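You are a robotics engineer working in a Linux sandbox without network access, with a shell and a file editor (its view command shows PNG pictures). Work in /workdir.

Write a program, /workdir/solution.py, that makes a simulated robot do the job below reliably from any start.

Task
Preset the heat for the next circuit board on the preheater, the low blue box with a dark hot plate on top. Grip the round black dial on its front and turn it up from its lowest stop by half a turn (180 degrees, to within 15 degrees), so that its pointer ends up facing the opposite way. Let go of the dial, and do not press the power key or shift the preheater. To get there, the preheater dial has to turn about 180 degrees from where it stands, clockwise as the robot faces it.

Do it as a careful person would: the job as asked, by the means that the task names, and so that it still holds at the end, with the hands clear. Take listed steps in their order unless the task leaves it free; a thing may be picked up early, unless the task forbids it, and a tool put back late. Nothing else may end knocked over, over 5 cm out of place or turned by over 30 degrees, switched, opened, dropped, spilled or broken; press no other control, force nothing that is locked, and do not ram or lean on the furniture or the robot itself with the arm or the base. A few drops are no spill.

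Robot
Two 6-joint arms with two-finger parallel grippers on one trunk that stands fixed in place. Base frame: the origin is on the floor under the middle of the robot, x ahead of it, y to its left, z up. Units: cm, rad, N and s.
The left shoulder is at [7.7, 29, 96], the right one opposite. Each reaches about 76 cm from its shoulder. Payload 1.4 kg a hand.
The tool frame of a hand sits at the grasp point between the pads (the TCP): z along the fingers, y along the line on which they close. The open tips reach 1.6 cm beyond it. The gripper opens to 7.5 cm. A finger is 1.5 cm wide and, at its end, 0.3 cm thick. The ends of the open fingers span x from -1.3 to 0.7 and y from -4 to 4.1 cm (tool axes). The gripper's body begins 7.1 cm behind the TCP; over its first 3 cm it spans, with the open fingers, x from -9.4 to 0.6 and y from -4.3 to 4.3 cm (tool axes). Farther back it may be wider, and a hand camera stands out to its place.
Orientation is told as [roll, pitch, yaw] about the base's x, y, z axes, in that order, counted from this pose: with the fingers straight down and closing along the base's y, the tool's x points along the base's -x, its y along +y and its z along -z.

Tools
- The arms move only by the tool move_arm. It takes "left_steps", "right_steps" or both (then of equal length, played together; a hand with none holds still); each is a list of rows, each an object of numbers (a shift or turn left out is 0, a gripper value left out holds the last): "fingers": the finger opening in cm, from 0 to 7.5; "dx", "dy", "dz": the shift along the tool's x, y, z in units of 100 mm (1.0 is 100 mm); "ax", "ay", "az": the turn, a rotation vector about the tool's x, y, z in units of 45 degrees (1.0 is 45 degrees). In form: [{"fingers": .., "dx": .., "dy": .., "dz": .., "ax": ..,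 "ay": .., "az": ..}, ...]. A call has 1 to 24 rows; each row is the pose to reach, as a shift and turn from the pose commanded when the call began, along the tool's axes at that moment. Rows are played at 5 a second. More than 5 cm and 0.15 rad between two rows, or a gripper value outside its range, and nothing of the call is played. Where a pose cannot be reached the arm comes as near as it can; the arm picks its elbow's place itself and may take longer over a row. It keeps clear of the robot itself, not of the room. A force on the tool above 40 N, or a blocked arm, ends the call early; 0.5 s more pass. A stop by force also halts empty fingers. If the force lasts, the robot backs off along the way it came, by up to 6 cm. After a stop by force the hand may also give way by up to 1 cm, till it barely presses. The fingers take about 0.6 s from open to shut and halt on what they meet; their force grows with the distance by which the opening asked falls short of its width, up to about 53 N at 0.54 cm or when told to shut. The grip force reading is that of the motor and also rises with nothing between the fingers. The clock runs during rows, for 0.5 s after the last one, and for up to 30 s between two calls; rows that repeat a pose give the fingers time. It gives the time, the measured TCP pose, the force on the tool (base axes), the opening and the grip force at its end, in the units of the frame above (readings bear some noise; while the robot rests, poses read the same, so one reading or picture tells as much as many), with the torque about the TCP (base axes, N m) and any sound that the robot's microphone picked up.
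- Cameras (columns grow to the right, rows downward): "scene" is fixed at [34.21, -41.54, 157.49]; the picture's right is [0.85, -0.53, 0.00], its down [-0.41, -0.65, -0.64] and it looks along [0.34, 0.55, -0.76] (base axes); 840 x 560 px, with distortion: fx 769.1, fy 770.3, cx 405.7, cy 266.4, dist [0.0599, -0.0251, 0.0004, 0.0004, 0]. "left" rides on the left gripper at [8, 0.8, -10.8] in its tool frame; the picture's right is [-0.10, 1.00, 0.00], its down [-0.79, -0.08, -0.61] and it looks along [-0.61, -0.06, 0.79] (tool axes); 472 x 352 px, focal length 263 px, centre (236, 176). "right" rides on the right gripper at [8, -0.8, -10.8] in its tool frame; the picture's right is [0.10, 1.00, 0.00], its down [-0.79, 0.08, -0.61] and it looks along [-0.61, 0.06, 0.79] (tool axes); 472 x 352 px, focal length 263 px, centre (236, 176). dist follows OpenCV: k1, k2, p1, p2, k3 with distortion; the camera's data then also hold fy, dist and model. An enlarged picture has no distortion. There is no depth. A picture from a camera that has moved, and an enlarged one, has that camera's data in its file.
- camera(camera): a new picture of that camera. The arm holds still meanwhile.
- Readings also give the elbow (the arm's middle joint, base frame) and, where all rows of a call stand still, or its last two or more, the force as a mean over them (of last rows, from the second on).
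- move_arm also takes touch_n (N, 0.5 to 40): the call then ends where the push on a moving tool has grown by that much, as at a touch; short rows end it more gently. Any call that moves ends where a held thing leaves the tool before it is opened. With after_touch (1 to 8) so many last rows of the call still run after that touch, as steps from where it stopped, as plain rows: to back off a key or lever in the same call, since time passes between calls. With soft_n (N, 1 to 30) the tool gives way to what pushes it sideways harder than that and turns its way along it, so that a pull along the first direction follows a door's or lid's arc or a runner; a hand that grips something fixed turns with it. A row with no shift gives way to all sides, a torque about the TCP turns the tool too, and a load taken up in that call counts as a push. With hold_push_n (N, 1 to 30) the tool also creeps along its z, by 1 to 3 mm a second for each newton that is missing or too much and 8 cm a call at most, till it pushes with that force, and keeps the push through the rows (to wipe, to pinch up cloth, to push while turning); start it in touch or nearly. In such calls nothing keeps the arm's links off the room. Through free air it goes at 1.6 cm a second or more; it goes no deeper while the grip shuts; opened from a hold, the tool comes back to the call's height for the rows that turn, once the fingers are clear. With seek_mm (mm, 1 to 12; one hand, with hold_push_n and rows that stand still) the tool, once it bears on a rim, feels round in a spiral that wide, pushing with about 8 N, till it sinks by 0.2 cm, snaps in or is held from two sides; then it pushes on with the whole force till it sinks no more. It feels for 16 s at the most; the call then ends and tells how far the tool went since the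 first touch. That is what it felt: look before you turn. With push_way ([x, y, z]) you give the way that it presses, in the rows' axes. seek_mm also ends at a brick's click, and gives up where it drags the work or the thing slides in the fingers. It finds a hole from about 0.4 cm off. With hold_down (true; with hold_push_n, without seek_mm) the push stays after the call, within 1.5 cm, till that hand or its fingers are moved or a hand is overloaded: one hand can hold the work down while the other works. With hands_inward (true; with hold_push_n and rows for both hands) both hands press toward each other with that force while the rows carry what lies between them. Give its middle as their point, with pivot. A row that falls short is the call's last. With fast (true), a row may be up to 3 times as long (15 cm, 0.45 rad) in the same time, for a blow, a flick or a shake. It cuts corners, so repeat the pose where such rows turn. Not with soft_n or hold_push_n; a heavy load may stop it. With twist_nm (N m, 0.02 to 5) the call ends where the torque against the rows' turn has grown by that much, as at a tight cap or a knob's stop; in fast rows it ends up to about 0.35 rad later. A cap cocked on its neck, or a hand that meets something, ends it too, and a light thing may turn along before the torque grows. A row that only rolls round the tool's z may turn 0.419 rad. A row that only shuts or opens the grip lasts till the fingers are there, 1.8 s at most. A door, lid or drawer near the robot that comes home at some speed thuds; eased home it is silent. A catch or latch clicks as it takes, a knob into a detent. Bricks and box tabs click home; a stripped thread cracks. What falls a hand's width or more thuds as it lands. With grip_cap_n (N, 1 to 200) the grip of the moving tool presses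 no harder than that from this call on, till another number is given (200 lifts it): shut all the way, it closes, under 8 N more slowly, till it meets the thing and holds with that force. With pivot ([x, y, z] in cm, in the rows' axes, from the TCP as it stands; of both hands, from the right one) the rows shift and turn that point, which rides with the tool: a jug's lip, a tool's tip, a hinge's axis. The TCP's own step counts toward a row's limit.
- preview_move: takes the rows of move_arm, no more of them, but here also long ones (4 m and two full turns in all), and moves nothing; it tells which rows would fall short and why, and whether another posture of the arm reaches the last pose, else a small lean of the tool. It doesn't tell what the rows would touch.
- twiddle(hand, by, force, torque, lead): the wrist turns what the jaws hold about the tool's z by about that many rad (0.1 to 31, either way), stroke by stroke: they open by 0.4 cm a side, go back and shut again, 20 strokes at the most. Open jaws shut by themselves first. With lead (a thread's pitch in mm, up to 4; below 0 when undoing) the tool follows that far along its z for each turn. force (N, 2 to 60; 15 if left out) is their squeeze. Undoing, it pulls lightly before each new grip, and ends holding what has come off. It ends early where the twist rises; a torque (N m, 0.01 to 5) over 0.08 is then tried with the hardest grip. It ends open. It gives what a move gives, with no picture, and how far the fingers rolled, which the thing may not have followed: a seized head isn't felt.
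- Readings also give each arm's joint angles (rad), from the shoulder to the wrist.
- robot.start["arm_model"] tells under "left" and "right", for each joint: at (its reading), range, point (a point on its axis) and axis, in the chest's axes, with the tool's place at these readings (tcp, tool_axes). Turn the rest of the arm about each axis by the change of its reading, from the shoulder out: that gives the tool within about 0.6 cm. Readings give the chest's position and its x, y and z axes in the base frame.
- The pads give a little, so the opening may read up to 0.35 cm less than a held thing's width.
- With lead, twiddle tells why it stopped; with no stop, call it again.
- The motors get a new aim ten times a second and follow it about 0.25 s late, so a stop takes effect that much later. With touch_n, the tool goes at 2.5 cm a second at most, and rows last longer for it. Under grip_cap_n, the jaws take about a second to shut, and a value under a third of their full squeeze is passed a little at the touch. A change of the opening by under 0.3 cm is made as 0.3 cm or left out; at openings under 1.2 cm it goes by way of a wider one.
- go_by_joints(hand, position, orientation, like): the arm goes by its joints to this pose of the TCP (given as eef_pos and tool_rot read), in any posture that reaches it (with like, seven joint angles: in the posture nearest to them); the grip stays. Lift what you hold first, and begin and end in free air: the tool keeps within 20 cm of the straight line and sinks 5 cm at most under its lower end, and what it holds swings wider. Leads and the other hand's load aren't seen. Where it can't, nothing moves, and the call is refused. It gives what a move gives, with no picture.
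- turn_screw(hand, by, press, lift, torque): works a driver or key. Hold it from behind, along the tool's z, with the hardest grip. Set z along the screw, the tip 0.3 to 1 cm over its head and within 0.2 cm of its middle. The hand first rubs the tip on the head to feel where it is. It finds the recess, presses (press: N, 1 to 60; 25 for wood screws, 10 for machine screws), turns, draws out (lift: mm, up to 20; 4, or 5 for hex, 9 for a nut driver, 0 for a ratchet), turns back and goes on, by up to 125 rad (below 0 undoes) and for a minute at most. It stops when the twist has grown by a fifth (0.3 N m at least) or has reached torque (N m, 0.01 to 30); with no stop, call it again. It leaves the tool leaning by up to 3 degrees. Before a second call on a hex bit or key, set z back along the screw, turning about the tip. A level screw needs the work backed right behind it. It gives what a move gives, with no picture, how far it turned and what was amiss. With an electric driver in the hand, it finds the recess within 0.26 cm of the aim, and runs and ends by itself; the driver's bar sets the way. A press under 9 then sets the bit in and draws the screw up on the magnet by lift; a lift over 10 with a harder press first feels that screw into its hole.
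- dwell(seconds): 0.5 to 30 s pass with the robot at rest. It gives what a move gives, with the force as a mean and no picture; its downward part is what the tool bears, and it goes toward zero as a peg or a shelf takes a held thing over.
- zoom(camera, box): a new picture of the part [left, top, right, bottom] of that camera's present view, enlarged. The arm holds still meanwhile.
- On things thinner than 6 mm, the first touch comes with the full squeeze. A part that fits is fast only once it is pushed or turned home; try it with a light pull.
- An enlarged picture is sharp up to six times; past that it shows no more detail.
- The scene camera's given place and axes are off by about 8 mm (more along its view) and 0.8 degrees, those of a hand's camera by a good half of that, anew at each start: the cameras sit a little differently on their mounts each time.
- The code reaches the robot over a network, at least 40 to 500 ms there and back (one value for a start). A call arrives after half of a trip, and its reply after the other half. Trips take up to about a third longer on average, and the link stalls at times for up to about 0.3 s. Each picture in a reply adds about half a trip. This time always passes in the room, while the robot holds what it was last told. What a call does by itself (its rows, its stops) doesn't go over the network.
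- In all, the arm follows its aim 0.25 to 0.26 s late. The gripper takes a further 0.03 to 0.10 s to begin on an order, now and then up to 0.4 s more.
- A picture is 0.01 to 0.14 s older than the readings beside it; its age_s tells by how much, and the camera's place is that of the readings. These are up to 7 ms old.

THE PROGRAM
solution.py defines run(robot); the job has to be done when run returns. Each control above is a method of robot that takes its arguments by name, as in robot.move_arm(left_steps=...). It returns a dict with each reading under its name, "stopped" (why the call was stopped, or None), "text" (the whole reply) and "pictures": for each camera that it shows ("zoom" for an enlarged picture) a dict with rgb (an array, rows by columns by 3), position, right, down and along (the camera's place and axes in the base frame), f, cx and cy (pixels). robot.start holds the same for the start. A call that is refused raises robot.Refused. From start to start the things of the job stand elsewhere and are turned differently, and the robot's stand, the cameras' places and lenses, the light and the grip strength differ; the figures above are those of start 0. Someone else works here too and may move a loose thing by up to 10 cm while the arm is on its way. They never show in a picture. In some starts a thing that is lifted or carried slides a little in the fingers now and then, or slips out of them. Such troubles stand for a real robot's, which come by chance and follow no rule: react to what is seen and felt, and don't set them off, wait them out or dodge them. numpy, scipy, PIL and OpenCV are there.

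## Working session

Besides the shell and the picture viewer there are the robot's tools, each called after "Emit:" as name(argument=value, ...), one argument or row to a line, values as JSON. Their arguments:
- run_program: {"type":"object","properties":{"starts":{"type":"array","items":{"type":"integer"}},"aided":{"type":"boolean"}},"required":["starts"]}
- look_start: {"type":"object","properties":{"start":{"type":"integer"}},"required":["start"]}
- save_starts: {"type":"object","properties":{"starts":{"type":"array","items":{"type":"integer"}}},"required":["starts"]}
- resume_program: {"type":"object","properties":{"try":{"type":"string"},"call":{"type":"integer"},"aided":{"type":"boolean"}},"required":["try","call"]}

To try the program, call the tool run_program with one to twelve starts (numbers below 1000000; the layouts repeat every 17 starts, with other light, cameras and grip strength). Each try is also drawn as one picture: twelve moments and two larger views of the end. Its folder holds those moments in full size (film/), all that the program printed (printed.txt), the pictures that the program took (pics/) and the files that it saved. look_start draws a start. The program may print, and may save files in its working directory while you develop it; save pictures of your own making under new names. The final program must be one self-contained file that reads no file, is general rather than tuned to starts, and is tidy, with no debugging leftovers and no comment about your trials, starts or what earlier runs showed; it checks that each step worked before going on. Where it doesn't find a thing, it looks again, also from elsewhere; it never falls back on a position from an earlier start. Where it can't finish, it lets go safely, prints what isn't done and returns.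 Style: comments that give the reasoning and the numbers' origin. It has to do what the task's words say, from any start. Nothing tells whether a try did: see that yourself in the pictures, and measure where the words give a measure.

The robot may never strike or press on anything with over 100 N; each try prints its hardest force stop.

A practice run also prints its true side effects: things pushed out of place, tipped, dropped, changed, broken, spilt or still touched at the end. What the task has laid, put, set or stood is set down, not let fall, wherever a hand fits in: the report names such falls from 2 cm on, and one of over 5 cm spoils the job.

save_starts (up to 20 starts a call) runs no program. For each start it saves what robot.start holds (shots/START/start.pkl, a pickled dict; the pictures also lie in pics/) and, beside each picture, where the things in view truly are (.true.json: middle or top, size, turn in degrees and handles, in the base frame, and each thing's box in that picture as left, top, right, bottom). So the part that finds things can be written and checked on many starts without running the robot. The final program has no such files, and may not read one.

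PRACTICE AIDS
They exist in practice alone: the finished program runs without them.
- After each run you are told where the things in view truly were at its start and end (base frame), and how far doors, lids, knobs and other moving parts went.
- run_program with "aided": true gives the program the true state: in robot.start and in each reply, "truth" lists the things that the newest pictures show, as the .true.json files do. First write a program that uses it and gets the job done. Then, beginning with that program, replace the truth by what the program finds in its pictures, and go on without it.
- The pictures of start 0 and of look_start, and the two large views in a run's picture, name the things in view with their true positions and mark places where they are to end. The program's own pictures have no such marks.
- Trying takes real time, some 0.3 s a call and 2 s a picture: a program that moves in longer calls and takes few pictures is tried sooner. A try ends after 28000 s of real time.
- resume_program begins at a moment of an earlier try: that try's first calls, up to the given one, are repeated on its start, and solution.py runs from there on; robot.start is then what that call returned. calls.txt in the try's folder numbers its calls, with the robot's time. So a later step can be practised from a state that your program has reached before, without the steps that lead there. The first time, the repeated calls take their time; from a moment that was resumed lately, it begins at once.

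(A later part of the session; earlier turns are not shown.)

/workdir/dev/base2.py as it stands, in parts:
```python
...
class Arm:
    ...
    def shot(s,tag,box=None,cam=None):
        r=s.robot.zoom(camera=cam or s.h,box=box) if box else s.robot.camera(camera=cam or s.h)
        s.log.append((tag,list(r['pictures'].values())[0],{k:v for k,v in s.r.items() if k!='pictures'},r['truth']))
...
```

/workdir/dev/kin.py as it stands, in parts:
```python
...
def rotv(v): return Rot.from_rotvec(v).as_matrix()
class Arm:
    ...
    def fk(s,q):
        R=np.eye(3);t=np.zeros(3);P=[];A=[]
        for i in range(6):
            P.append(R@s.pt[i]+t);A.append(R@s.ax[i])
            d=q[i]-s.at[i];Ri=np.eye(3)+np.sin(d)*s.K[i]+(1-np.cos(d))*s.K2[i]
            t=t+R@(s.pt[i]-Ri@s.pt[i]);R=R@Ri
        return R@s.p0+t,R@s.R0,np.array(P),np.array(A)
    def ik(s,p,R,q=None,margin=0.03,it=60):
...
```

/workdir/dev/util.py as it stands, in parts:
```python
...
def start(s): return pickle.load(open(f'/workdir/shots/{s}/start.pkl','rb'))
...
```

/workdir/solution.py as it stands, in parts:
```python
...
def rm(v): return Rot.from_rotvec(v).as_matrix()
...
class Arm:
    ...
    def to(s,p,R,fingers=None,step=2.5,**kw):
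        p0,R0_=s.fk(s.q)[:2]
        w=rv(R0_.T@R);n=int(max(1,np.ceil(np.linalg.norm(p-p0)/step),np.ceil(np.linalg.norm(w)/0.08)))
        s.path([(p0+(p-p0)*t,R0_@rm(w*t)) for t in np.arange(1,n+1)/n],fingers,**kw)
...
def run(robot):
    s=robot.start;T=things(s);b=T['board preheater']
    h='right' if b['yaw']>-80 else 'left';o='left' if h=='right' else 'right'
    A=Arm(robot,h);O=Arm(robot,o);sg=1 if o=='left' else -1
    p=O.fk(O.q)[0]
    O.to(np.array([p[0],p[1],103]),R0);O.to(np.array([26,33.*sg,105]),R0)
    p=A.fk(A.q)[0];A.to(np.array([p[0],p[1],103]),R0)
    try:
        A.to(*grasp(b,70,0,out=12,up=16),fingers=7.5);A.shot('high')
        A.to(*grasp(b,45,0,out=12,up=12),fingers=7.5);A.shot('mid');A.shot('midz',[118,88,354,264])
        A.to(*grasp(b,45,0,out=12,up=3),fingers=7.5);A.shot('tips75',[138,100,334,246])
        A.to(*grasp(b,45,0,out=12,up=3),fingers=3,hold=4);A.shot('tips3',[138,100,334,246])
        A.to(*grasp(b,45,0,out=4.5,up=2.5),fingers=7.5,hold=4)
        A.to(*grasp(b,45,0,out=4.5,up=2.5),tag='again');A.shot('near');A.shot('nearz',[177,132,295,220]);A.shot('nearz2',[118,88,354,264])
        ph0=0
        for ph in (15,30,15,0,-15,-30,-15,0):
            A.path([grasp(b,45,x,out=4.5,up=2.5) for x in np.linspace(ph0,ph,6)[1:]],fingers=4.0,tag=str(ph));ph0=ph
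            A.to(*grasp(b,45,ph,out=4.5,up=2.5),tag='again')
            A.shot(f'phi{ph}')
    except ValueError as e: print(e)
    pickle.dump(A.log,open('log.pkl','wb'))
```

Emit:
run_program(
  starts=[13,15,4,33],
  aided=true,
)

```text
start 13: the program crashed; ended at 0 s after 0 calls; force stops 0; side effects: none; picture: runs/005_start13/film.png
truly, at the start (base frame, cm): preheater dial middle [55.2, 2.9, 87.4], turned to 0.0 degrees (shut 0.0, open 240.0); board preheater middle [64.8, 5.8, 87.5], turned -101.0 degrees; preheater power key middle [55.3, -1.5, 87.6], slid to -0.0 (shut 0.0, open 0.2); pliers middle [48.2, -30.1, 85.8], turned -90.0 degrees
truly, at the end (base frame, cm): preheater dial middle [55.2, 2.9, 87.4], turned to 0.0 degrees (shut 0.0, open 240.0); board preheater middle [64.8, 5.8, 87.5], turned -101.0 degrees; preheater power key middle [55.3, -1.5, 87.6], slid to -0.0 (shut 0.0, open 0.2); pliers middle [48.2, -30.1, 85.8], turned -90.0 degrees
truly, parts that move: preheater dial turns from 0 (shut) to 240 (open) degrees: 0 at the start, 0 to 0 on the way, 0 at the end; preheater power key slides from 0 (shut) to 2 (open) mm: -0 at the start, -0 to -0 on the way, -0 at the end
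Traceback (most recent call last):
  File "solution.py", line 79, in run
    O.to(np.array([p[0],p[1],103]),R0);O.to(np.array([26,33.*sg,105]),R0)
    ~~~~^^^^^^^^^^^^^^^^^^^^^^^^^^^^^^
  File "solution.py", line 69, in to
    s.path([(p0+(p-p0)*t,R0_@rm(w*t)) for t in np.arange(1,n+1)/n],fingers,**kw)
    ~~~~~~^^^^^^^^^^^^^^^^^^^^^^^^^^^^^^^^^^^^^^^^^^^^^^^^^^^^^^^^^^^^^^^^^^^^^^
  File "solution.py", line 61, in path
    for p,R in poses: q=s.ik(p,R,q);Q.append(q)
                        ~~~~^^^^^^^
  File "solution.py", line 45, in ik
    raise ValueError('ik')
ValueError: ik

start 15: the program crashed; ended at 0 s after 0 calls; force stops 0; side effects: none; picture: runs/005_start15/film.png
truly, at the start (base frame, cm): preheater dial middle [60.2, -0.7, 87.4], turned to 0.0 degrees (shut 0.0, open 240.0); board preheater middle [65.9, 7.5, 87.5], turned -62.0 degrees; pliers middle [43.2, -35.1, 85.8], turned -90.0 degrees; iron cord middle [67.6, -35.4, 85.6]; flux brush middle [69.8, -45.2, 85.4], turned 2.0 degrees; lacquer brush middle [69.8, -47.2, 85.4], turned 2.0 degrees; preheater power key middle [63.1, -4.2, 87.6], slid to -0.0 (shut 0.0, open 0.2); preheater cord middle [73.4, 19.7, 87.5]; soldering iron middle [80.1, -26.5, 89.1], turned -90.0 degrees; preheater plug middle [79.0, 24.7, 90.1], turned -90.0 degrees; glass dish middle [77.0, -15.5, 85.7], turned -90.0 degrees; iron stand middle [81.7, -26.5, 87.6], turned -90.0 degrees
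truly, at the end (base frame, cm): preheater dial middle [60.2, -0.7, 87.4], turned to 0.0 degrees (shut 0.0, open 240.0); board preheater middle [65.9, 7.5, 87.5], turned -62.0 degrees; pliers middle [43.2, -35.1, 85.8], turned -90.0 degrees; iron cord middle [67.6, -35.4, 85.6]; flux brush middle [69.8, -45.2, 85.4], turned 2.0 degrees; lacquer brush middle [69.8, -47.2, 85.4], turned 2.0 degrees; preheater power key middle [63.1, -4.2, 87.6], slid to -0.0 (shut 0.0, open 0.2); preheater cord middle [73.4, 19.7, 87.5]; soldering iron middle [80.1, -26.5, 89.1], turned -90.0 degrees; preheater plug middle [79.0, 24.7, 90.1], turned -90.0 degrees; glass dish middle [77.0, -15.5, 85.7], turned -90.0 degrees; iron stand middle [81.7, -26.5, 87.6], turned -90.0 degrees
truly, parts that move: preheater dial turns from 0 (shut) to 240 (open) degrees: 0 at the start, 0 to 0 on the way, 0 at the end; preheater power key slides from 0 (shut) to 2 (open) mm: -0 at the start, -0 to -0 on the way, -0 at the end
Traceback (most recent call last):
  File "solution.py", line 79, in run
    O.to(np.array([p[0],p[1],103]),R0);O.to(np.array([26,33.*sg,105]),R0)
    ~~~~^^^^^^^^^^^^^^^^^^^^^^^^^^^^^^
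  File "solution.py", line 69, in to
    s.path([(p0+(p-p0)*t,R0_@rm(w*t)) for t in np.arange(1,n+1)/n],fingers,**kw)
    ~~~~~~^^^^^^^^^^^^^^^^^^^^^^^^^^^^^^^^^^^^^^^^^^^^^^^^^^^^^^^^^^^^^^^^^^^^^^
  File "solution.py", line 61, in path
    for p,R in poses: q=s.ik(p,R,q);Q.append(q)
                        ~~~~^^^^^^^
  File "solution.py", line 45, in ik
    raise ValueError('ik')
ValueError: ik

start 4: the program crashed; ended at 0 s after 0 calls; force stops 0; side effects: none; picture: runs/005_start4/film.png
truly, at the start (base frame, cm): preheater dial middle [48.8, 10.2, 87.4], turned to 0.0 degrees (shut 0.0, open 240.0); board preheater middle [57.5, 5.3, 87.5], turned -147.0 degrees; pliers middle [48.2, -35.1, 85.8], turned -90.0 degrees; iron cord middle [72.6, -35.4, 85.6]; flux brush middle [74.8, -45.2, 85.4], turned 2.0 degrees; lacquer brush middle [74.8, -47.2, 85.4], turned 2.0 degrees; preheater cord middle [74.8, 12.8, 88.0]; soldering iron middle [85.1, -26.5, 89.1], turned -90.0 degrees; preheater plug middle [84.0, 24.7, 90.1], turned -90.0 degrees
truly, at the end (base frame, cm): preheater dial middle [48.8, 10.2, 87.4], turned to 0.0 degrees (shut 0.0, open 240.0); board preheater middle [57.5, 5.3, 87.5], turned -147.0 degrees; pliers middle [48.2, -35.1, 85.8], turned -90.0 degrees; iron cord middle [72.6, -35.4, 85.6]; flux brush middle [74.8, -45.2, 85.4], turned 2.0 degrees; lacquer brush middle [74.8, -47.2, 85.4], turned 2.0 degrees; preheater cord middle [74.8, 12.8, 88.0]; soldering iron middle [85.1, -26.5, 89.1], turned -90.0 degrees; preheater plug middle [84.0, 24.7, 90.1], turned -90.0 degrees
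truly, parts that move: preheater dial turns from 0 (shut) to 240 (open) degrees: 0 at the start, 0 to 0 on the way, 0 at the end
Traceback (most recent call last):
  File "solution.py", line 79, in run
    O.to(np.array([p[0],p[1],103]),R0);O.to(np.array([26,33.*sg,105]),R0)
    ~~~~^^^^^^^^^^^^^^^^^^^^^^^^^^^^^^
  File "solution.py", line 69, in to
    s.path([(p0+(p-p0)*t,R0_@rm(w*t)) for t in np.arange(1,n+1)/n],fingers,**kw)
    ~~~~~~^^^^^^^^^^^^^^^^^^^^^^^^^^^^^^^^^^^^^^^^^^^^^^^^^^^^^^^^^^^^^^^^^^^^^^
  File "solution.py", line 61, in path
    for p,R in poses: q=s.ik(p,R,q);Q.append(q)
                        ~~~~^^^^^^^
  File "solution.py", line 45, in ik
    raise ValueError('ik')
ValueError: ik

start 33: the program crashed; ended at 0 s after 0 calls; force stops 0; side effects: none; picture: runs/005_start33/film.png
truly, at the start (base frame, cm): preheater dial middle [52.5, 2.3, 87.4], turned to 0.0 degrees (shut 0.0, open 240.0); board preheater middle [62.0, 5.3, 87.5], turned -100.0 degrees; preheater power key middle [52.6, -2.2, 87.6], slid to -0.0 (shut 0.0, open 0.2); pliers middle [48.2, -30.1, 85.8], turned -90.0 degrees
truly, at the end (base frame, cm): preheater dial middle [52.5, 2.3, 87.4], turned to 0.0 degrees (shut 0.0, open 240.0); board preheater middle [62.0, 5.3, 87.5], turned -100.0 degrees; preheater power key middle [52.6, -2.2, 87.6], slid to -0.0 (shut 0.0, open 0.2); pliers middle [48.2, -30.1, 85.8], turned -90.0 degrees
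truly, parts that move: preheater dial turns from 0 (shut) to 240 (open) degrees: 0 at the start, 0 to 0 on the way, 0 at the end; preheater power key slides from 0 (shut) to 2 (open) mm: -0 at the start, -0 to -0 on the way, -0 at the end
Traceback (most recent call last):
  File "solution.py", line 79, in run
    O.to(np.array([p[0],p[1],103]),R0);O.to(np.array([26,33.*sg,105]),R0)
    ~~~~^^^^^^^^^^^^^^^^^^^^^^^^^^^^^^
  File "solution.py", line 69, in to
    s.path([(p0+(p-p0)*t,R0_@rm(w*t)) for t in np.arange(1,n+1)/n],fingers,**kw)
    ~~~~~~^^^^^^^^^^^^^^^^^^^^^^^^^^^^^^^^^^^^^^^^^^^^^^^^^^^^^^^^^^^^^^^^^^^^^^
  File "solution.py", line 61, in path
    for p,R in poses: q=s.ik(p,R,q);Q.append(q)
                        ~~~~^^^^^^^
  File "solution.py", line 45, in ik
    raise ValueError('ik')
ValueError: ik
```

```bash
cd /workdir; python3 - <<'EOF'
s=open('solution.py').read()
s=s.replace("O.to(np.array([p[0],p[1],103]),R0);O.to(np.array([26,33.*sg,105]),R0)","Rt=rm([0,-0.35,0])@R0;O.to(np.array([p[0]+2,p[1],103]),Rt);O.to(np.array([30,33.*sg,104]),Rt)")
s=s.replace("A.to(np.array([p[0],p[1],103]),R0)","A.to(np.array([p[0]+2,p[1],103]),Rt)")
open('solution.py','w').write(s)
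EOF
cd dev; python3 -c "
from kin import *
np.set_printoptions(precision=2,suppress=True)
R0=np.diag([-1.,1,-1]);Rt=rotv([0,-0.35,0])@R0
for s in (13,15,4):
  A=Arm(start(s),'right');p=A.p0
  for P in ([p[0]+2,p[1],103],[30,-33,104]):
    q,ok=A.ik(np.array(P),Rt);print(q,ok,A.fk(q)[2][2])
"
```

```text
[0.83 0.08 1.54 1.29 1.83 0.8 ] True [  8.69 -27.04 122.32]
[-0.13 -0.24  1.79  1.24  1.53 -0.12] True [  1.77 -29.43 121.64]
[-0.    0.19  1.41  1.19  1.57 -0.  ] True [ 13.01 -30.02 121.92]
[-0.13 -0.24  1.79  1.24  1.53 -0.13] True [  1.76 -29.43 121.64]
[-0.01  0.19  1.42  1.19  1.57 -0.01] True [ 12.89 -30.04 121.94]
[-0.13 -0.24  1.79  1.24  1.53 -0.12] True [  1.77 -29.43 121.64]
```

Emit:
run_program(
  starts=[13,15,4,33],
  aided=true,
)

```text
start 13: the program ran to its end; ended at 42 s after 41 calls; force stops 0; side effects: none; picture: runs/006_start13/film.png
truly, at the start (base frame, cm): preheater dial middle [55.2, 2.9, 87.4], turned to 0.0 degrees (shut 0.0, open 240.0); board preheater middle [64.8, 5.8, 87.5], turned -101.0 degrees; preheater power key middle [55.3, -1.5, 87.6], slid to -0.0 (shut 0.0, open 0.2); pliers middle [48.2, -30.1, 85.8], turned -90.0 degrees
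truly, at the end (base frame, cm): preheater dial middle [55.2, 2.9, 87.4], turned to 0.0 degrees (shut 0.0, open 240.0); board preheater middle [64.8, 5.8, 87.5], turned -101.0 degrees; preheater power key middle [55.3, -1.5, 87.6], slid to -0.0 (shut 0.0, open 0.2); pliers middle [48.2, -30.1, 85.8], turned -90.0 degrees; preheater cord middle [77.5, 20.4, 87.4]; glass dish middle [82.0, -10.5, 85.7], turned -90.0 degrees; preheater plug middle [84.0, 29.7, 90.1], turned -90.0 degrees; soldering iron middle [85.1, -21.5, 89.1], turned -90.0 degrees; iron cord middle [72.6, -30.4, 85.6]; solder mask lid middle [90.2, -10.5, 87.7], turned -90.0 degrees; solder mask pot middle [90.2, -10.5, 86.3], turned -90.0 degrees; iron stand middle [86.7, -21.5, 87.6], turned -90.0 degrees
truly, parts that move: preheater dial turns from 0 (shut) to 240 (open) degrees: 0 at the start, 0 to 0 on the way, 0 at the end; preheater power key slides from 0 (shut) to 2 (open) mm: -0 at the start, -0 to -0 on the way, -0 at the end
2. -2. -4.  0.  2.] raw [ -5.  43.  -5. -39.  10.  -8.] F [-4.6, 3.0, -0.4] T [-0.03, 0.04, -0.06] w 4.0 0.0  
30 t 23.0 err [-0.15 -0.   -0.07] [ 0.4  0.4 -0.4] dq [ 2. -1.  1.  5. -3. -5.] raw [ -2.  44.  -8. -31.  13. -14.] F [-6.2, 9.1, -1.4] T [-0.1, 0.03, -0.08] w 4.0 0.1  
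again t 24.0 err [ 0.22 -0.01  0.01] [-0.4 -0.3  0.2] dq [-3.  4. -4. -6. -1.  3.] raw [ -5.  41.  -4. -38.  13.  -8.] F [-5.0, 4.9, -0.4] T [-0.04, 0.06, -0.04] w 4.0 0.1  
15 t 26.0 err [-0.1   0.15  0.01] [ 0.5 -0.1  0.1] dq [ 2. -4.  7. -1.  9. -3.] raw [-10.  18.   6. -42.  -9.  -3.] F [4.8, -4.6, -0.7] T [0.07, 0.03, 0.02] w 4.0 0.0  
again t 27.0 err [ 0.12 -0.11  0.14] [-0.3 -0.1 -0. ] dq [-0.  2. -7.  1. -4. -1.] raw [ -8.  42.  -0. -43.  -4.  -3.] F [-4.0, 3.2, 0.2] T [0.07, -0.02, 0.0] w 4.0 0.1  
0 t 28.9 err [-0.09  0.07 -0.08] [-0.   0.3 -0.1] dq [-1. -1.  2.  4. -5. -0.] raw [ -8.  15.  11. -47.  -3.  -4.] F [3.8, -3.4, -0.5] T [0.06, 0.0, -0.01] w 4.0 0.1  
again t 29.9 err [ 0.04 -0.03  0.19] [-0.3 -0.3  0.1] dq [-1. -4.  1. -3. -1.  2.] raw [ -7.  19.  -8. -42.   5.  -6.] F [0.3, -0.4, -1.2] T [0.04, 0.05, -0.07] w 4.0 0.0  
-15 t 31.9 err [-0.05  0.05  0.01] [-0.2 -0.  -0.3] dq [-2. -2.  6. -5. -6. -4.] raw [ -6.  16.   7. -40.  -2.  -0.] F [3.9, -2.8, 0.0] T [0.08, 0.0, -0.01] w 4.0 0.1  
again t 32.9 err [-0.2  -0.03 -0.21] [-0.1  0.5 -0.2] dq [ 1.  2.  4.  1. -4.  1.] raw [ -1.  42. -11. -28.   8.  -3.] F [-4.8, 2.6, -0.3] T [0.01, 0.03, 0.03] w 4.0 0.0  
-30 t 34.9 err [0.01 0.13 0.17] [ 0.1 -0.  -0.1] dq [-3. -5.  0.  6. -2. -4.] raw [ -6.  19.  11. -51.  -3.   3.] F [2.8, -2.3, -0.9] T [0.05, 0.04, 0.0] w 4.0 0.1  
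again t 35.9 err [-0.1  -0.11  0.04] [-0.3  0.1  0.2] dq [ 2. -3.  5. -5. -0.  9.] raw [ -3.  47.   6. -45.   7.  -7.] F [-0.5, 0.9, 3.5] T [0.17, 0.13, 0.03] w 3.98 0.0  
-15 t 37.9 err [-0.01 -0.12  0.13] [-0.  0. -0.] dq [ 3.  2. -7.  8. -1.  1.] raw [ -3.  42.  -1. -39.   8. -14.] F [-2.2, 1.4, 0.2] T [-0.07, 0.01, -0.06] w 4.0 0.0  
again t 38.9 err [0.17 0.11 0.16] [-0.  -0.4  0.1] dq [-2. -0. -1. -1.  1. -4.] raw [ -6.  14.  13. -48.   8. -11.] F [3.5, -3.1, 1.0] T [-0.04, 0.06, -0.03] w 4.0 0.1  
0 t 40.8 err [-0.02 -0.15  0.12] [-0.1 -0.1 -0.4] dq [ 2. -3.  1. -3. -5. -3.] raw [ -3.  47. -10. -28.  12. -10.] F [-3.5, 3.5, -0.2] T [-0.05, -0.03, 0.01] w 4.0 0.0  
again t 41.8 err [0.15 0.11 0.06] [-0.1  0.1  0.3] dq [ -3.   3. -10.   8.  -3.   2.] raw [ -6.  41.   0. -38.  14.  -1.] F [-4.2, 2.6, 0.7] T [-0.05, -0.03, -0.01] w 4.0 0.0

start 15: the program ran to its end; ended at 6 s after 3 calls; force stops 0; side effects: none; picture: runs/006_start15/film.png
truly, at the start (base frame, cm): preheater dial middle [60.2, -0.7, 87.4], turned to 0.0 degrees (shut 0.0, open 240.0); board preheater middle [65.9, 7.5, 87.5], turned -62.0 degrees; pliers middle [43.2, -35.1, 85.8], turned -90.0 degrees; iron cord middle [67.6, -35.4, 85.6]; flux brush middle [69.8, -45.2, 85.4], turned 2.0 degrees; lacquer brush middle [69.8, -47.2, 85.4], turned 2.0 degrees; preheater power key middle [63.1, -4.2, 87.6], slid to -0.0 (shut 0.0, open 0.2); preheater cord middle [73.4, 19.7, 87.5]; soldering iron middle [80.1, -26.5, 89.1], turned -90.0 degrees; preheater plug middle [79.0, 24.7, 90.1], turned -90.0 degrees; glass dish middle [77.0, -15.5, 85.7], turned -90.0 degrees; iron stand middle [81.7, -26.5, 87.6], turned -90.0 degrees
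truly, at the end (base frame, cm): preheater dial middle [60.2, -0.7, 87.4], turned to 0.0 degrees (shut 0.0, open 240.0); board preheater middle [65.9, 7.5, 87.5], turned -62.0 degrees; pliers middle [43.2, -35.1, 85.8], turned -90.0 degrees; iron cord middle [67.6, -35.4, 85.6]; flux brush middle [69.8, -45.2, 85.4], turned 2.0 degrees; preheater power key middle [63.1, -4.2, 87.6], slid to -0.0 (shut 0.0, open 0.2); lacquer brush middle [69.8, -47.2, 85.4], turned 2.0 degrees; soldering iron middle [80.1, -26.5, 89.1], turned -90.0 degrees; glass dish middle [77.0, -15.5, 85.7], turned -90.0 degrees; small solder reel middle [74.5, -51.5, 86.6], turned -90.0 degrees; iron stand middle [81.7, -26.5, 87.6], turned -90.0 degrees
truly, parts that move: preheater dial turns from 0 (shut) to 240 (open) degrees: 0 at the start, 0 to 0 on the way, 0 at the end; preheater power key slides from 0 (shut) to 2 (open) mm: -0 at the start, -0 to -0 on the way, -0 at the end
 t 2.0 err [-0.14 -0.06  0.16] [ 0.1 -0.2  0.2] dq [ 4. -9.  6. -1.  4.  5.] raw [  0.  -6. -16.  10.   2.   2.] F [0.8, 1.1, -2.6] T [0.0, -0.04, -0.03] w 7.49 0.1  
 t 3.8 err [-0.15 -0.1   0.13] [-0.1 -0.3 -0. ] dq [  2. -10.   3.   1.  -1.   3.] raw [ -6.  -5.   3.   8.  -5. -10.] F [1.4, -1.1, 1.0] T [0.03, -0.06, 0.06] w 7.49 0.1  
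 t 5.8 err [-0.16  0.02  0.03] [ 0.3 -0.1 -0.4] dq [-1. -8.  8. -2. -3.  7.] raw [ -3.  -7. -18.  11.  -3.  -0.] F [0.3, 0.3, -2.1] T [-0.05, -0.08, -0.05] w 7.49 0.1  
ik

start 4: the program ran to its end; ended at 42 s after 41 calls; force stops 0; side effects: none; picture: runs/006_start4/film.png
truly, at the start (base frame, cm): preheater dial middle [48.8, 10.2, 87.4], turned to 0.0 degrees (shut 0.0, open 240.0); board preheater middle [57.5, 5.3, 87.5], turned -147.0 degrees; pliers middle [48.2, -35.1, 85.8], turned -90.0 degrees; iron cord middle [72.6, -35.4, 85.6]; flux brush middle [74.8, -45.2, 85.4], turned 2.0 degrees; lacquer brush middle [74.8, -47.2, 85.4], turned 2.0 degrees; preheater cord middle [74.8, 12.8, 88.0]; soldering iron middle [85.1, -26.5, 89.1], turned -90.0 degrees; preheater plug middle [84.0, 24.7, 90.1], turned -90.0 degrees
truly, at the end (base frame, cm): preheater dial middle [48.8, 10.2, 87.4], turned to 0.0 degrees (shut 0.0, open 240.0); board preheater middle [57.5, 5.3, 87.5], turned -147.0 degrees; preheater power key middle [45.7, 7.1, 87.6], slid to -0.0 (shut 0.0, open 0.2); pliers middle [48.2, -35.1, 85.8], turned -90.0 degrees; preheater cord middle [74.8, 12.8, 88.0]; preheater plug middle [84.0, 24.7, 90.1], turned -90.0 degrees
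truly, parts that move: preheater dial turns from 0 (shut) to 240 (open) degrees: 0 at the start, 0 to 0 on the way, 0 at the end; preheater power key slides from 0 (shut) to 2 (open) mm: -0 at the start, -0 to -0 on the way, -0 at the end
07 -0.38] [0.1 0.3 0.2] dq [ 1. 10.  1. -9.  3.  3.] raw [ 3.  5.  7. -1.  4.  2.] F [-1.3, 1.6, 1.6] T [0.01, 0.05, -0.05] w 4.0 0.1  
30 t 23.5 err [0.07 0.02 0.06] [ 0.2 -0.2 -0.1] dq [-0. -1.  1. -1.  0. -7.] raw [  4. -14.   8.  -9.   6.  -2.] F [4.1, -1.5, -1.4] T [-0.05, 0.09, -0.02] w 4.0 0.0  
again t 24.5 err [-0.02  0.02 -0.01] [-0.  -0.2 -0.1] dq [-0. -1.  6. -7. -2. -3.] raw [  5. -12.   2.  -2.   7.   8.] F [1.5, -0.1, 0.1] T [0.03, -0.02, -0.08] w 4.0 0.0  
15 t 26.5 err [ 0.09  0.02 -0.12] [-0.2 -0.1  0. ] dq [-2.  5.  3. -9. -4.  0.] raw [ -2.  10. -15.  17.  -2.   7.] F [-2.9, 0.8, 0.3] T [0.01, -0.09, -0.01] w 4.0 0.1  
again t 27.6 err [-0.03 -0.04  0.21] [-0.1  0.3  0.2] dq [ 1. -2. -9. 17.  2.  5.] raw [  3. -13.  -5.  -2.   4.   2.] F [0.3, 0.0, -2.7] T [-0.02, -0.05, -0.02] w 4.0 0.2  
0 t 29.5 err [-0.07  0.12 -0.14] [0.1 0.5 0. ] dq [-3.  3. -0.  7. -2. -0.] raw [ -0.  12. -13.   8.  -4.   7.] F [-4.7, -0.1, -0.5] T [0.01, -0.08, 0.0] w 4.0 0.0  
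again t 30.5 err [ 0.16 -0.03  0.15] [ 0.1 -0.1  0.3] dq [ 2.  1. -7.  4.  7.  5.] raw [  3. -16.  -6.  -7.  -1.   2.] F [1.1, 1.1, -2.2] T [0.01, 0.07, -0.06] w 4.0 0.0  
-15 t 32.5 err [ 0.    0.04 -0.11] [0.1 0.7 0.2] dq [-1.  7. -8. 10.  0.  6.] raw [-3.  8. -5.  3. -6.  1.] F [-5.2, 0.8, 0.3] T [0.05, -0.05, 0.07] w 4.0 0.1  
again t 33.5 err [0.13 0.03 0.01] [-0.3 -0.2 -0.1] dq [-1.  2. -1. -4. -5. -1.] raw [ -1. -17.   8.  -1.  -2.  -6.] F [8.2, -1.9, -1.0] T [0.06, 0.02, 0.08] w 4.0 0.0  
-30 t 35.4 err [0.07 0.06 0.05] [ 0.1  0.1 -0.1] dq [ -1.   5. -12.  13.  -1.  -7.] raw [-3. 10. -1.  0. -5. -0.] F [-0.5, 0.2, 0.7] T [0.08, 0.0, -0.01] w 4.0 0.1  
again t 36.4 err [0.08 0.02 0.05] [-0.   0.1  0.1] dq [-1.  3. -5.  3. -1.  2.] raw [ -2. -18.  12.  -8.  -4.   5.] F [3.4, 0.2, -0.6] T [0.01, -0.03, -0.06] w 4.0 0.1  
-15 t 38.3 err [-0.06 -0.08 -0.07] [ 0.3 -0.1 -0.3] dq [ 4.  0.  3. -2.  2. -3.] raw [  0. -15.   7.  -4.   4.  -4.] F [4.9, 1.0, 0.1] T [-0.05, 0.02, 0.0] w 4.0 0.1  
again t 39.3 err [-0.01  0.03  0.23] [0.  0.4 0.2] dq [-1.  0. -8. 14. -1.  4.] raw [ -3. -15.  -2.  -2.  -5.   3.] F [3.2, -0.4, -2.6] T [0.02, -0.11, -0.04] w 4.0 0.1  
0 t 41.3 err [-0.1  -0.04  0.04] [-0.  -0.  -0.1] dq [ 2. -3.  2.  2.  0. -0.] raw [  3. -12.   8.  -8.   6.  -7.] F [7.4, -0.6, -1.4] T [-0.03, 0.09, -0.04] w 4.0 0.1  
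again t 42.3 err [ 0.3   0.15 -0.08] [ 0.2 -0.3  0. ] dq [-3.  6. -7. -2.  0. -7.] raw [-0.  9. -3. -4.  6.  0.] F [-4.1, 1.4, 0.7] T [-0.03, 0.01, 0.01] w 4.0 0.0

start 33: the program ran to its end; ended at 54 s after 41 calls; force stops 0; side effects: none; picture: runs/006_start33/film.png
truly, at the start (base frame, cm): preheater dial middle [52.5, 2.3, 87.4], turned to 0.0 degrees (shut 0.0, open 240.0); board preheater middle [62.0, 5.3, 87.5], turned -100.0 degrees; preheater power key middle [52.6, -2.2, 87.6], slid to -0.0 (shut 0.0, open 0.2); pliers middle [48.2, -30.1, 85.8], turned -90.0 degrees
truly, at the end (base frame, cm): preheater dial middle [52.5, 2.3, 87.4], turned to 0.0 degrees (shut 0.0, open 240.0); board preheater middle [62.0, 5.3, 87.5], turned -100.0 degrees; preheater power key middle [52.6, -2.2, 87.6], slid to -0.0 (shut 0.0, open 0.2); pliers middle [48.2, -30.1, 85.8], turned -90.0 degrees; preheater cord middle [76.1, 20.2, 87.5]; glass dish middle [82.0, -10.5, 85.7], turned -90.0 degrees; iron cord middle [72.6, -30.4, 85.6]; soldering iron middle [85.1, -21.5, 89.1], turned -90.0 degrees; solder mask lid middle [90.2, -10.5, 87.7], turned -90.0 degrees; solder mask pot middle [90.2, -10.5, 86.3], turned -90.0 degrees; preheater plug middle [84.0, 29.7, 90.1], turned -90.0 degrees
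truly, parts that move: preheater dial turns from 0 (shut) to 240 (open) degrees: 0 at the start, 0 to 0 on the way, 0 at the end; preheater power key slides from 0 (shut) to 2 (open) mm: -0 at the start, -0 to -0 on the way, -0 at the end
-0. -0. -3. 13.  2.  0.] raw [  4. -15.   4.  -1.   8.  -9.] F [4.0, -4.1, -0.3] T [-0.07, 0.07, -0.02] w 4.01 0.1  
30 t 28.9 err [ 0.04 -0.07  0.04] [ 0.  -0.1 -0.1] dq [ 2.  1. -2.  0.  0. -0.] raw [  2.  14. -16.  12.   9.  -9.] F [-3.3, 4.8, 0.6] T [-0.09, -0.01, -0.01] w 4.01 0.1  
again t 30.1 err [ 0.06  0.28 -0.14] [ 0.6  0.3 -0.1] dq [-4.  3.  2.  1.  0. -7.] raw [ 0. 11.  0. 11.  9. -1.] F [-0.8, 0.5, 1.1] T [-0.08, 0.02, 0.03] w 4.01 0.0  
15 t 32.6 err [0.11 0.03 0.04] [ 0.3 -0.4  0. ] dq [ 2.  2. -1. -4.  9. -6.] raw [ -6. -17.   3.  -2. -11.  11.] F [3.5, -3.3, -0.3] T [0.06, 0.0, 0.0] w 4.01 0.1  
again t 33.9 err [-0.07 -0.   -0.13] [-0.2  0.3  0. ] dq [-0.  2.  0.  4. -2.  7.] raw [ -5. -17.   2.   8.  -8.   3.] F [4.1, -4.4, -0.7] T [0.01, -0.07, 0.02] w 4.01 0.0  
0 t 36.4 err [ 0.2  -0.12  0.17] [-0.7  0.   0.1] dq [-2.  2. -9.  2. -6.  6.] raw [ -4. -17.  11.  -8.  -4.   4.] F [4.0, -3.9, 0.2] T [0.07, 0.02, 0.01] w 4.01 0.0  
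again t 37.8 err [-0.02 -0.02 -0.04] [-0.2 -0.1 -0.1] dq [ 0.  0.  2. -4. -1.  2.] raw [  2. -15.   6.  -2.   3.  -6.] F [1.8, -2.4, -0.3] T [0.0, 0.0, 0.02] w 4.01 0.0  
-15 t 40.2 err [-0.15  0.07 -0.12] [-0.4  0.5  0.2] dq [-1. -2.  5.  1. -5.  8.] raw [ -4. -13.   4.  -6.  -5.   1.] F [2.6, -2.6, -0.5] T [0.13, 0.06, 0.03] w 4.01 0.1  
again t 41.5 err [-0.02  0.06 -0.17] [-0.2  0.1  0.1] dq [-1.  1.  5. -6. -2.  4.] raw [ -2.  14. -16.  -1.   4.  -9.] F [-5.0, 1.9, 1.1] T [0.01, 0.04, 0.0] w 4.01 0.0  
-30 t 44.1 err [-0.01  0.06  0.07] [0.  0.1 0.1] dq [ 0. -3.  0.  4. -1.  1.] raw [ -5. -12.   5.  -9.  -9.   6.] F [2.8, -1.1, -0.4] T [0.09, 0.0, 0.0] w 4.01 0.0  
again t 45.3 err [ 0.01  0.03 -0.13] [-0.1  0.2  0. ] dq [-2.  2.  1. -2. -4.  1.] raw [-4. 13.  4. -5. -5.  6.] F [-2.5, 0.3, 1.4] T [0.03, -0.05, 0.01] w 4.01 0.1  
-15 t 47.9 err [ 0.15  0.08 -0.09] [-0.   0.  -0.2] dq [-4.  5. -4. -1. -5. -4.] raw [  7.  10. -10.  12.   8.  -3.] F [-3.7, 2.8, -1.5] T [-0.07, -0.03, 0.0] w 4.01 0.1  
again t 49.1 err [ 0.01 -0.06 -0.04] [-0.1  0.2  0.1] dq [ 1.  3. -2.  1. -2.  4.] raw [  6. -18.   8.  12.   8.   3.] F [4.6, -1.1, -1.3] T [-0.05, -0.04, -0.05] w 4.01 0.1  
0 t 51.7 err [ 0.09 -0.03 -0.14] [ 0. -0. -0.] dq [ 0.  3. -2. -2.  1. -1.] raw [  6.  12. -13.  13.   6.  -6.] F [-3.4, 3.5, -0.3] T [-0.05, 0.02, -0.02] w 4.01 0.0  
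again t 52.9 err [-0.27  0.08 -0.26] [ 0.6  0.7 -0.1] dq [ 3.  3. -2. 16.  1. -1.] raw [  3. -18.   7.  -5.   5.  -5.] F [0.4, 0.1, -1.6] T [-0.04, -0.01, -0.02] w 4.01 0.1
```

```bash
cd /workdir/dev; python3 -c "
from util import *
ims=[]
for s in (13,4,33):
    L=pickle.load(open(f'../runs/006_start{s}/log.pkl','rb'));D={t:p for t,p,r,tr in L}
    ims.append(np.vstack([cv2.resize(D[k]['rgb'],(472,352)) for k in ('high','tips75','tips3','nearz','phi-30')]))
cv2.imwrite('/tmp/a.png',np.hstack(ims)[...,::-1])"
```

```text
(no output)
```

View /tmp/a.png

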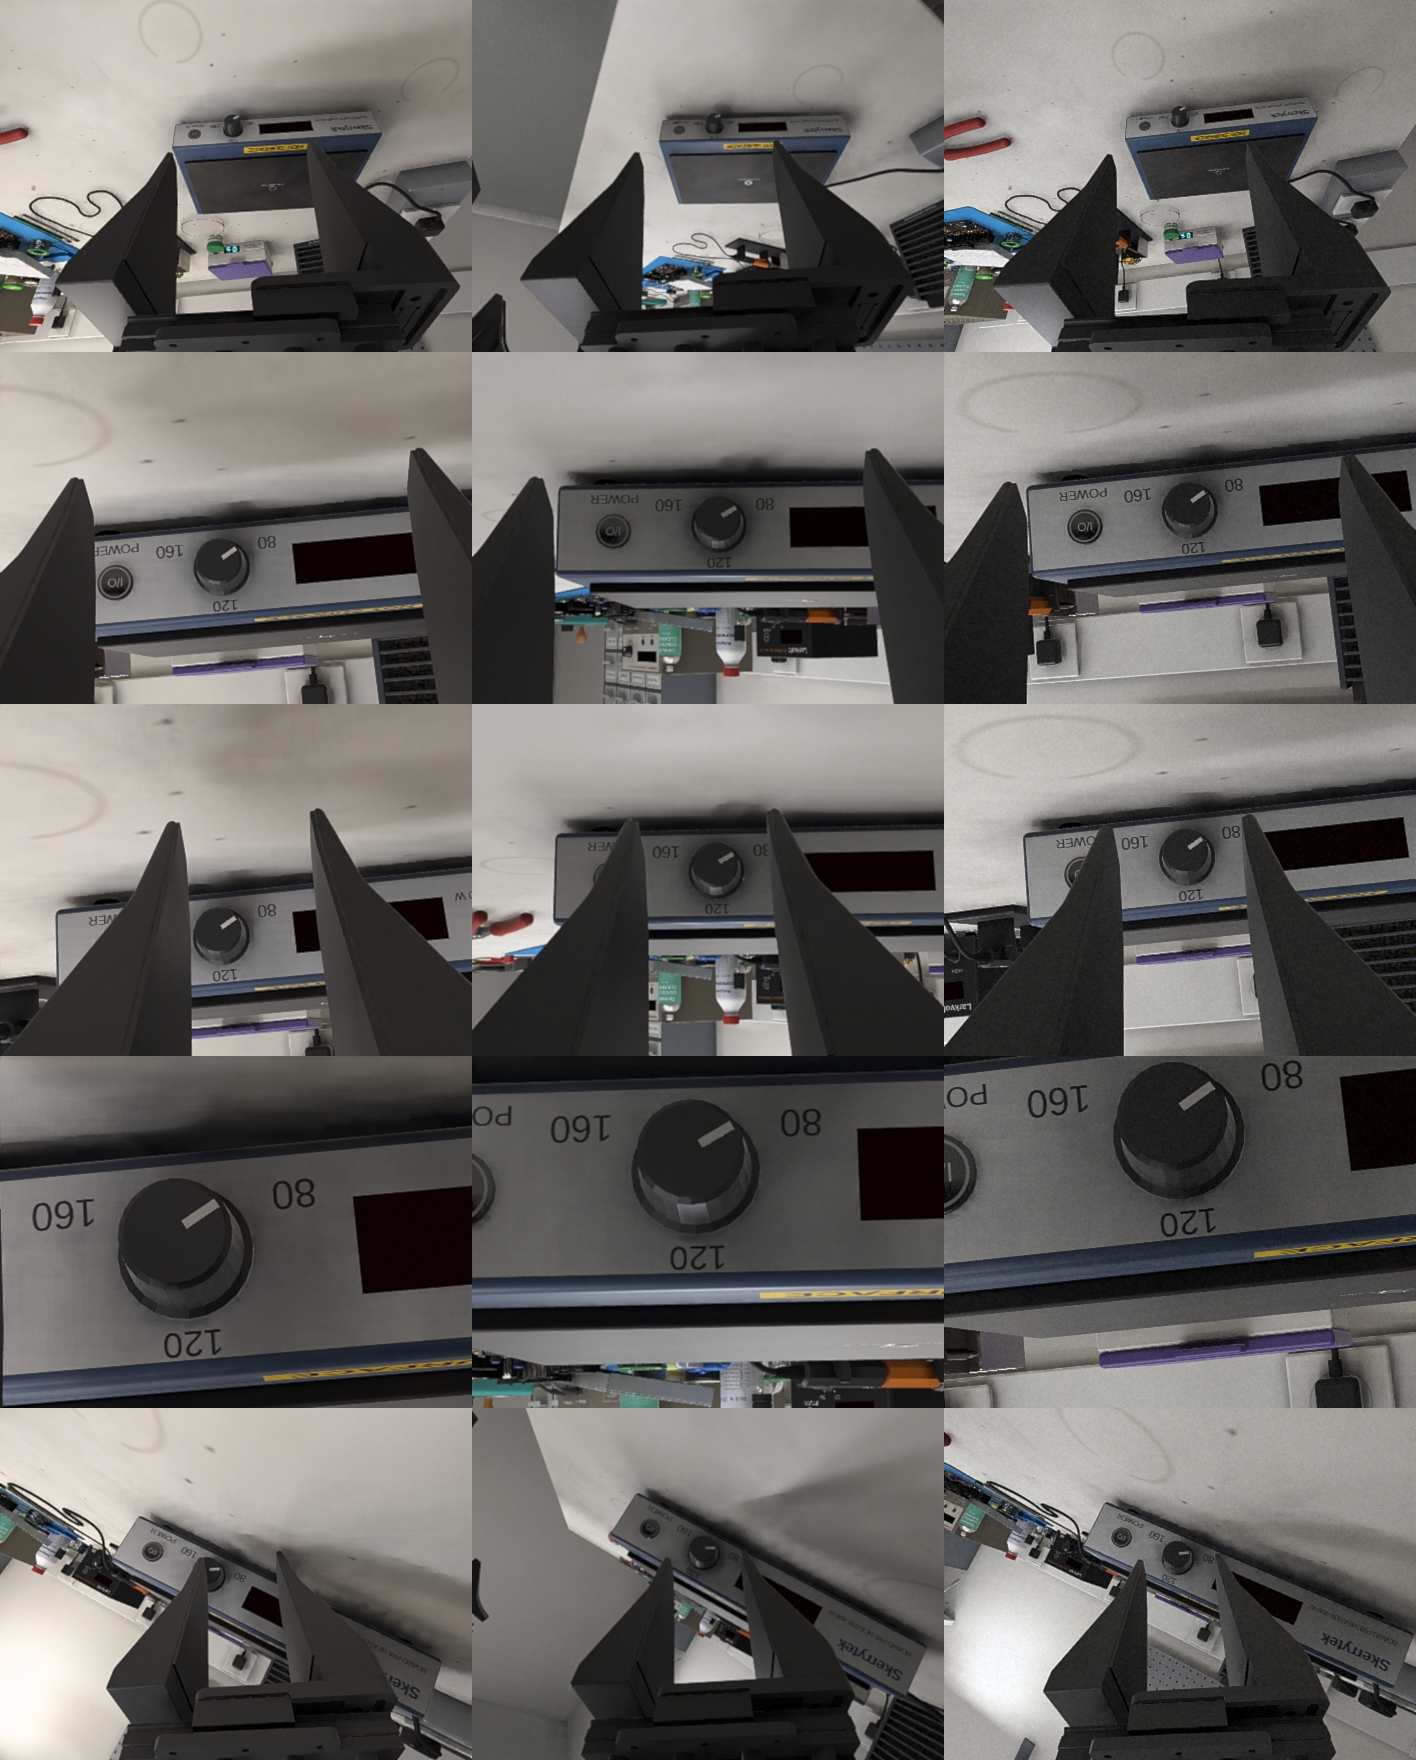

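```bash
cd /workdir; cat dev/base2.py > solution.py; cat >> solution.py <<'EOF'
def run(robot):
    logs={}
    arms={h:Arm(robot,h) for h in('left','right')}
    Rt=rm([0,-0.35,0])@R0
    for h,sg in(('left',1),('right',-1)):
        A=arms[h];p=A.fk(A.q)[0]
        A.to(np.array([p[0]+2,p[1],103]),Rt);A.to(np.array([30,33.*sg,104]),Rt)
    for h,sg in(('left',1),('right',-1)):
        A=arms[h]
        A.to(np.array([44,-6,98]),rm([0,0,-0.3*sg])@R0)
        A.to(np.array([46,-14,92]),rm([0,0,-0.3*sg])@R0)
        for w in (7.5,5,2.5,0):
            A.to(np.array([46,-14,92]),rm([0,0,-0.3*sg])@R0,fingers=w,hold=4)
            A.shot(f'w{w}');A.shot(f'z{w}',[118,110,354,286])
        A.to(np.array([44,-6,98]),rm([0,0,-0.3*sg])@R0)
        A.to(np.array([30,33.*sg,104]),Rt)
        logs[h]=A.log
    pickle.dump(logs,open('log.pkl','wb'))
EOF
```

```text
(no output)
```

Emit:
run_program(
  starts=[15,0],
  aided=true,
)

```text
start 15: the program crashed; ended at 8 s after 4 calls; force stops 0; side effects: none; picture: runs/007_start15/film.png
truly, at the start (base frame, cm): preheater dial middle [60.2, -0.7, 87.4], turned to 0.0 degrees (shut 0.0, open 240.0); board preheater middle [65.9, 7.5, 87.5], turned -62.0 degrees; pliers middle [43.2, -35.1, 85.8], turned -90.0 degrees; iron cord middle [67.6, -35.4, 85.6]; flux brush middle [69.8, -45.2, 85.4], turned 2.0 degrees; lacquer brush middle [69.8, -47.2, 85.4], turned 2.0 degrees; preheater power key middle [63.1, -4.2, 87.6], slid to -0.0 (shut 0.0, open 0.2); preheater cord middle [73.4, 19.7, 87.5]; soldering iron middle [80.1, -26.5, 89.1], turned -90.0 degrees; preheater plug middle [79.0, 24.7, 90.1], turned -90.0 degrees; glass dish middle [77.0, -15.5, 85.7], turned -90.0 degrees; iron stand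 middle [81.7, -26.5, 87.6], turned -90.0 degrees
truly, at the end (base frame, cm): preheater dial middle [60.2, -0.7, 87.4], turned to 0.0 degrees (shut 0.0, open 240.0); board preheater middle [65.9, 7.5, 87.5], turned -62.0 degrees; pliers middle [43.2, -35.1, 85.8], turned -90.0 degrees; iron cord middle [67.6, -35.4, 85.6]
truly, parts that move: preheater dial turns from 0 (shut) to 240 (open) degrees: 0 at the start, 0 to 0 on the way, 0 at the end; preheater power key slides from 0 (shut) to 2 (open) mm: -0 at the start, -0 to -0 on the way, -0 at the end
 t 2.0 err [-0.15 -0.09  0.17] [ 0.2 -0.2  0.3] dq [ 6. -9.  6.  1.  6.  8.] raw [ -2.  -6. -16.   8.  -0.  -1.] F [1.1, 1.1, -2.3] T [0.0, -0.04, -0.03] w 7.49 0.1  
 t 3.8 err [-0.11 -0.1   0.04] [-0.1 -0.2  0.1] dq [ 2. -8.  5. -1. -1.  3.] raw [ -6.  -7.   1.  10.  -5. -10.] F [1.7, -1.2, 0.9] T [0.04, -0.08, 0.06] w 7.49 0.1  
 t 5.8 err [-0.17  0.04  0.13] [ 0.4 -0.1 -0.4] dq [-3. -8.  3.  3. -4.  5.] raw [ -1.  -7. -13.   6.  -2.   2.] F [4.1, 0.5, 0.7] T [-0.07, -0.02, -0.06] w 7.49 0.1  
 t 7.7 err [-0.36 -0.09  0.14] [ 0.1 -0.3 -0. ] dq [ -8. -15.   6.   6.  -5.  -6.] raw [ 4. -0.  2.  3. -1. -1.] F [2.3, 0.0, 1.9] T [-0.04, 0.0, -0.02] w 7.49 0.0  
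Traceback (most recent call last):
  File "solution.py", line 83, in run
    A.to(np.array([44,-6,98]),rm([0,0,-0.3*sg])@R0)
    ~~~~^^^^^^^^^^^^^^^^^^^^^^^^^^^^^^^^^^^^^^^^^^^
  File "solution.py", line 69, in to
    s.path([(p0+(p-p0)*t,R0_@rm(w*t)) for t in np.arange(1,n+1)/n],fingers,**kw)
    ~~~~~~^^^^^^^^^^^^^^^^^^^^^^^^^^^^^^^^^^^^^^^^^^^^^^^^^^^^^^^^^^^^^^^^^^^^^^
  File "solution.py", line 61, in path
    for p,R in poses: q=s.ik(p,R,q);Q.append(q)
                        ~~~~^^^^^^^
  File "solution.py", line 45, in ik
    raise ValueError('ik')
ValueError: ik

start 0: the program crashed; ended at 9 s after 4 calls; force stops 0; side effects: none; picture: runs/007_start0/film.png
truly, at the start (base frame, cm): preheater dial middle [58.9, 3.3, 87.4], turned to 0.0 degrees (shut 0.0, open 240.0); board preheater middle [66.0, 10.3, 87.5], turned -73.0 degrees; pliers middle [48.2, -35.1, 85.8], turned -90.0 degrees; preheater power key middle [61.0, -0.6, 87.6], slid to -0.0 (shut 0.0, open 0.2)
truly, at the end (base frame, cm): preheater dial middle [58.9, 3.3, 87.4], turned to 0.0 degrees (shut 0.0, open 240.0); board preheater middle [66.0, 10.3, 87.5], turned -73.0 degrees; pliers middle [48.2, -35.1, 85.8], turned -90.0 degrees
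truly, parts that move: preheater dial turns from 0 (shut) to 240 (open) degrees: 0 at the start, 0 to 0 on the way, 0 at the end; preheater power key slides from 0 (shut) to 2 (open) mm: -0 at the start, -0 to -0 on the way, -0 at the end
 t 1.9 err [0.01 0.04 0.  ] [-0.5 -0.1  0.2] dq [-3. -6.  7. -7. -5.  2.] raw [ 7. -9.  3. -2. 11.  5.] F [3.6, -2.0, 1.7] T [-0.01, 0.04, 0.0] w 7.51 0.1  
 t 4.7 err [ 0.04 -0.11  0.38] [ 0.2 -0.6  0.1] dq [  7.  -4. -10.   4.   6.   8.] raw [ -9. -11.   0.   5.  -8. -15.] F [0.7, -1.6, 0.0] T [0.05, -0.01, 0.04] w 7.51 0.0  
 t 6.7 err [ 0.   -0.08  0.21] [ 0.5 -0.3 -0.3] dq [-4. -9.  4. -1. -1.  5.] raw [ 8. -6.  6. -8.  7.  2.] F [3.4, 1.1, 1.8] T [0.0, 0.06, 0.03] w 7.51 0.1  
 t 9.3 err [-0.19  0.09  0.35] [-0.2 -0.2  0.2] dq [ 4. -8. -7. 11.  2.  1.] raw [-4. -7. -3. -2. -7. -8.] F [0.6, 1.6, -1.9] T [0.0, -0.02, -0.01] w 7.51 0.1  
Traceback (most recent call last):
  File "solution.py", line 83, in run
    A.to(np.array([44,-6,98]),rm([0,0,-0.3*sg])@R0)
    ~~~~^^^^^^^^^^^^^^^^^^^^^^^^^^^^^^^^^^^^^^^^^^^
  File "solution.py", line 69, in to
    s.path([(p0+(p-p0)*t,R0_@rm(w*t)) for t in np.arange(1,n+1)/n],fingers,**kw)
    ~~~~~~^^^^^^^^^^^^^^^^^^^^^^^^^^^^^^^^^^^^^^^^^^^^^^^^^^^^^^^^^^^^^^^^^^^^^^
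  File "solution.py", line 61, in path
    for p,R in poses: q=s.ik(p,R,q);Q.append(q)
                        ~~~~^^^^^^^
  File "solution.py", line 45, in ik
    raise ValueError('ik')
ValueError: ik
```

```bash
cd /workdir/dev; python3 -c "
from util import *
import glob
ims=[]
for f in sorted(glob.glob('../runs/007*/log.pkl')):
  LL=pickle.load(open(f,'rb'))
  for h,L in LL.items():
    D={t:p for t,p,r,tr in L}
    ims.append(np.vstack([cv2.resize(D[k]['rgb'],(472,352)) for k in ('w7.5','z7.5','z2.5','z0')]))
cv2.imwrite('/tmp/a.png',np.hstack(ims)[...,::-1])"
```

```text
Traceback (most recent call last):
  File "<string>", line 10, in <module>
    cv2.imwrite('/tmp/a.png',np.hstack(ims)[...,::-1])
                             ~~~~~~~~~^^^^^
ValueError: need at least one array to concatenate
```

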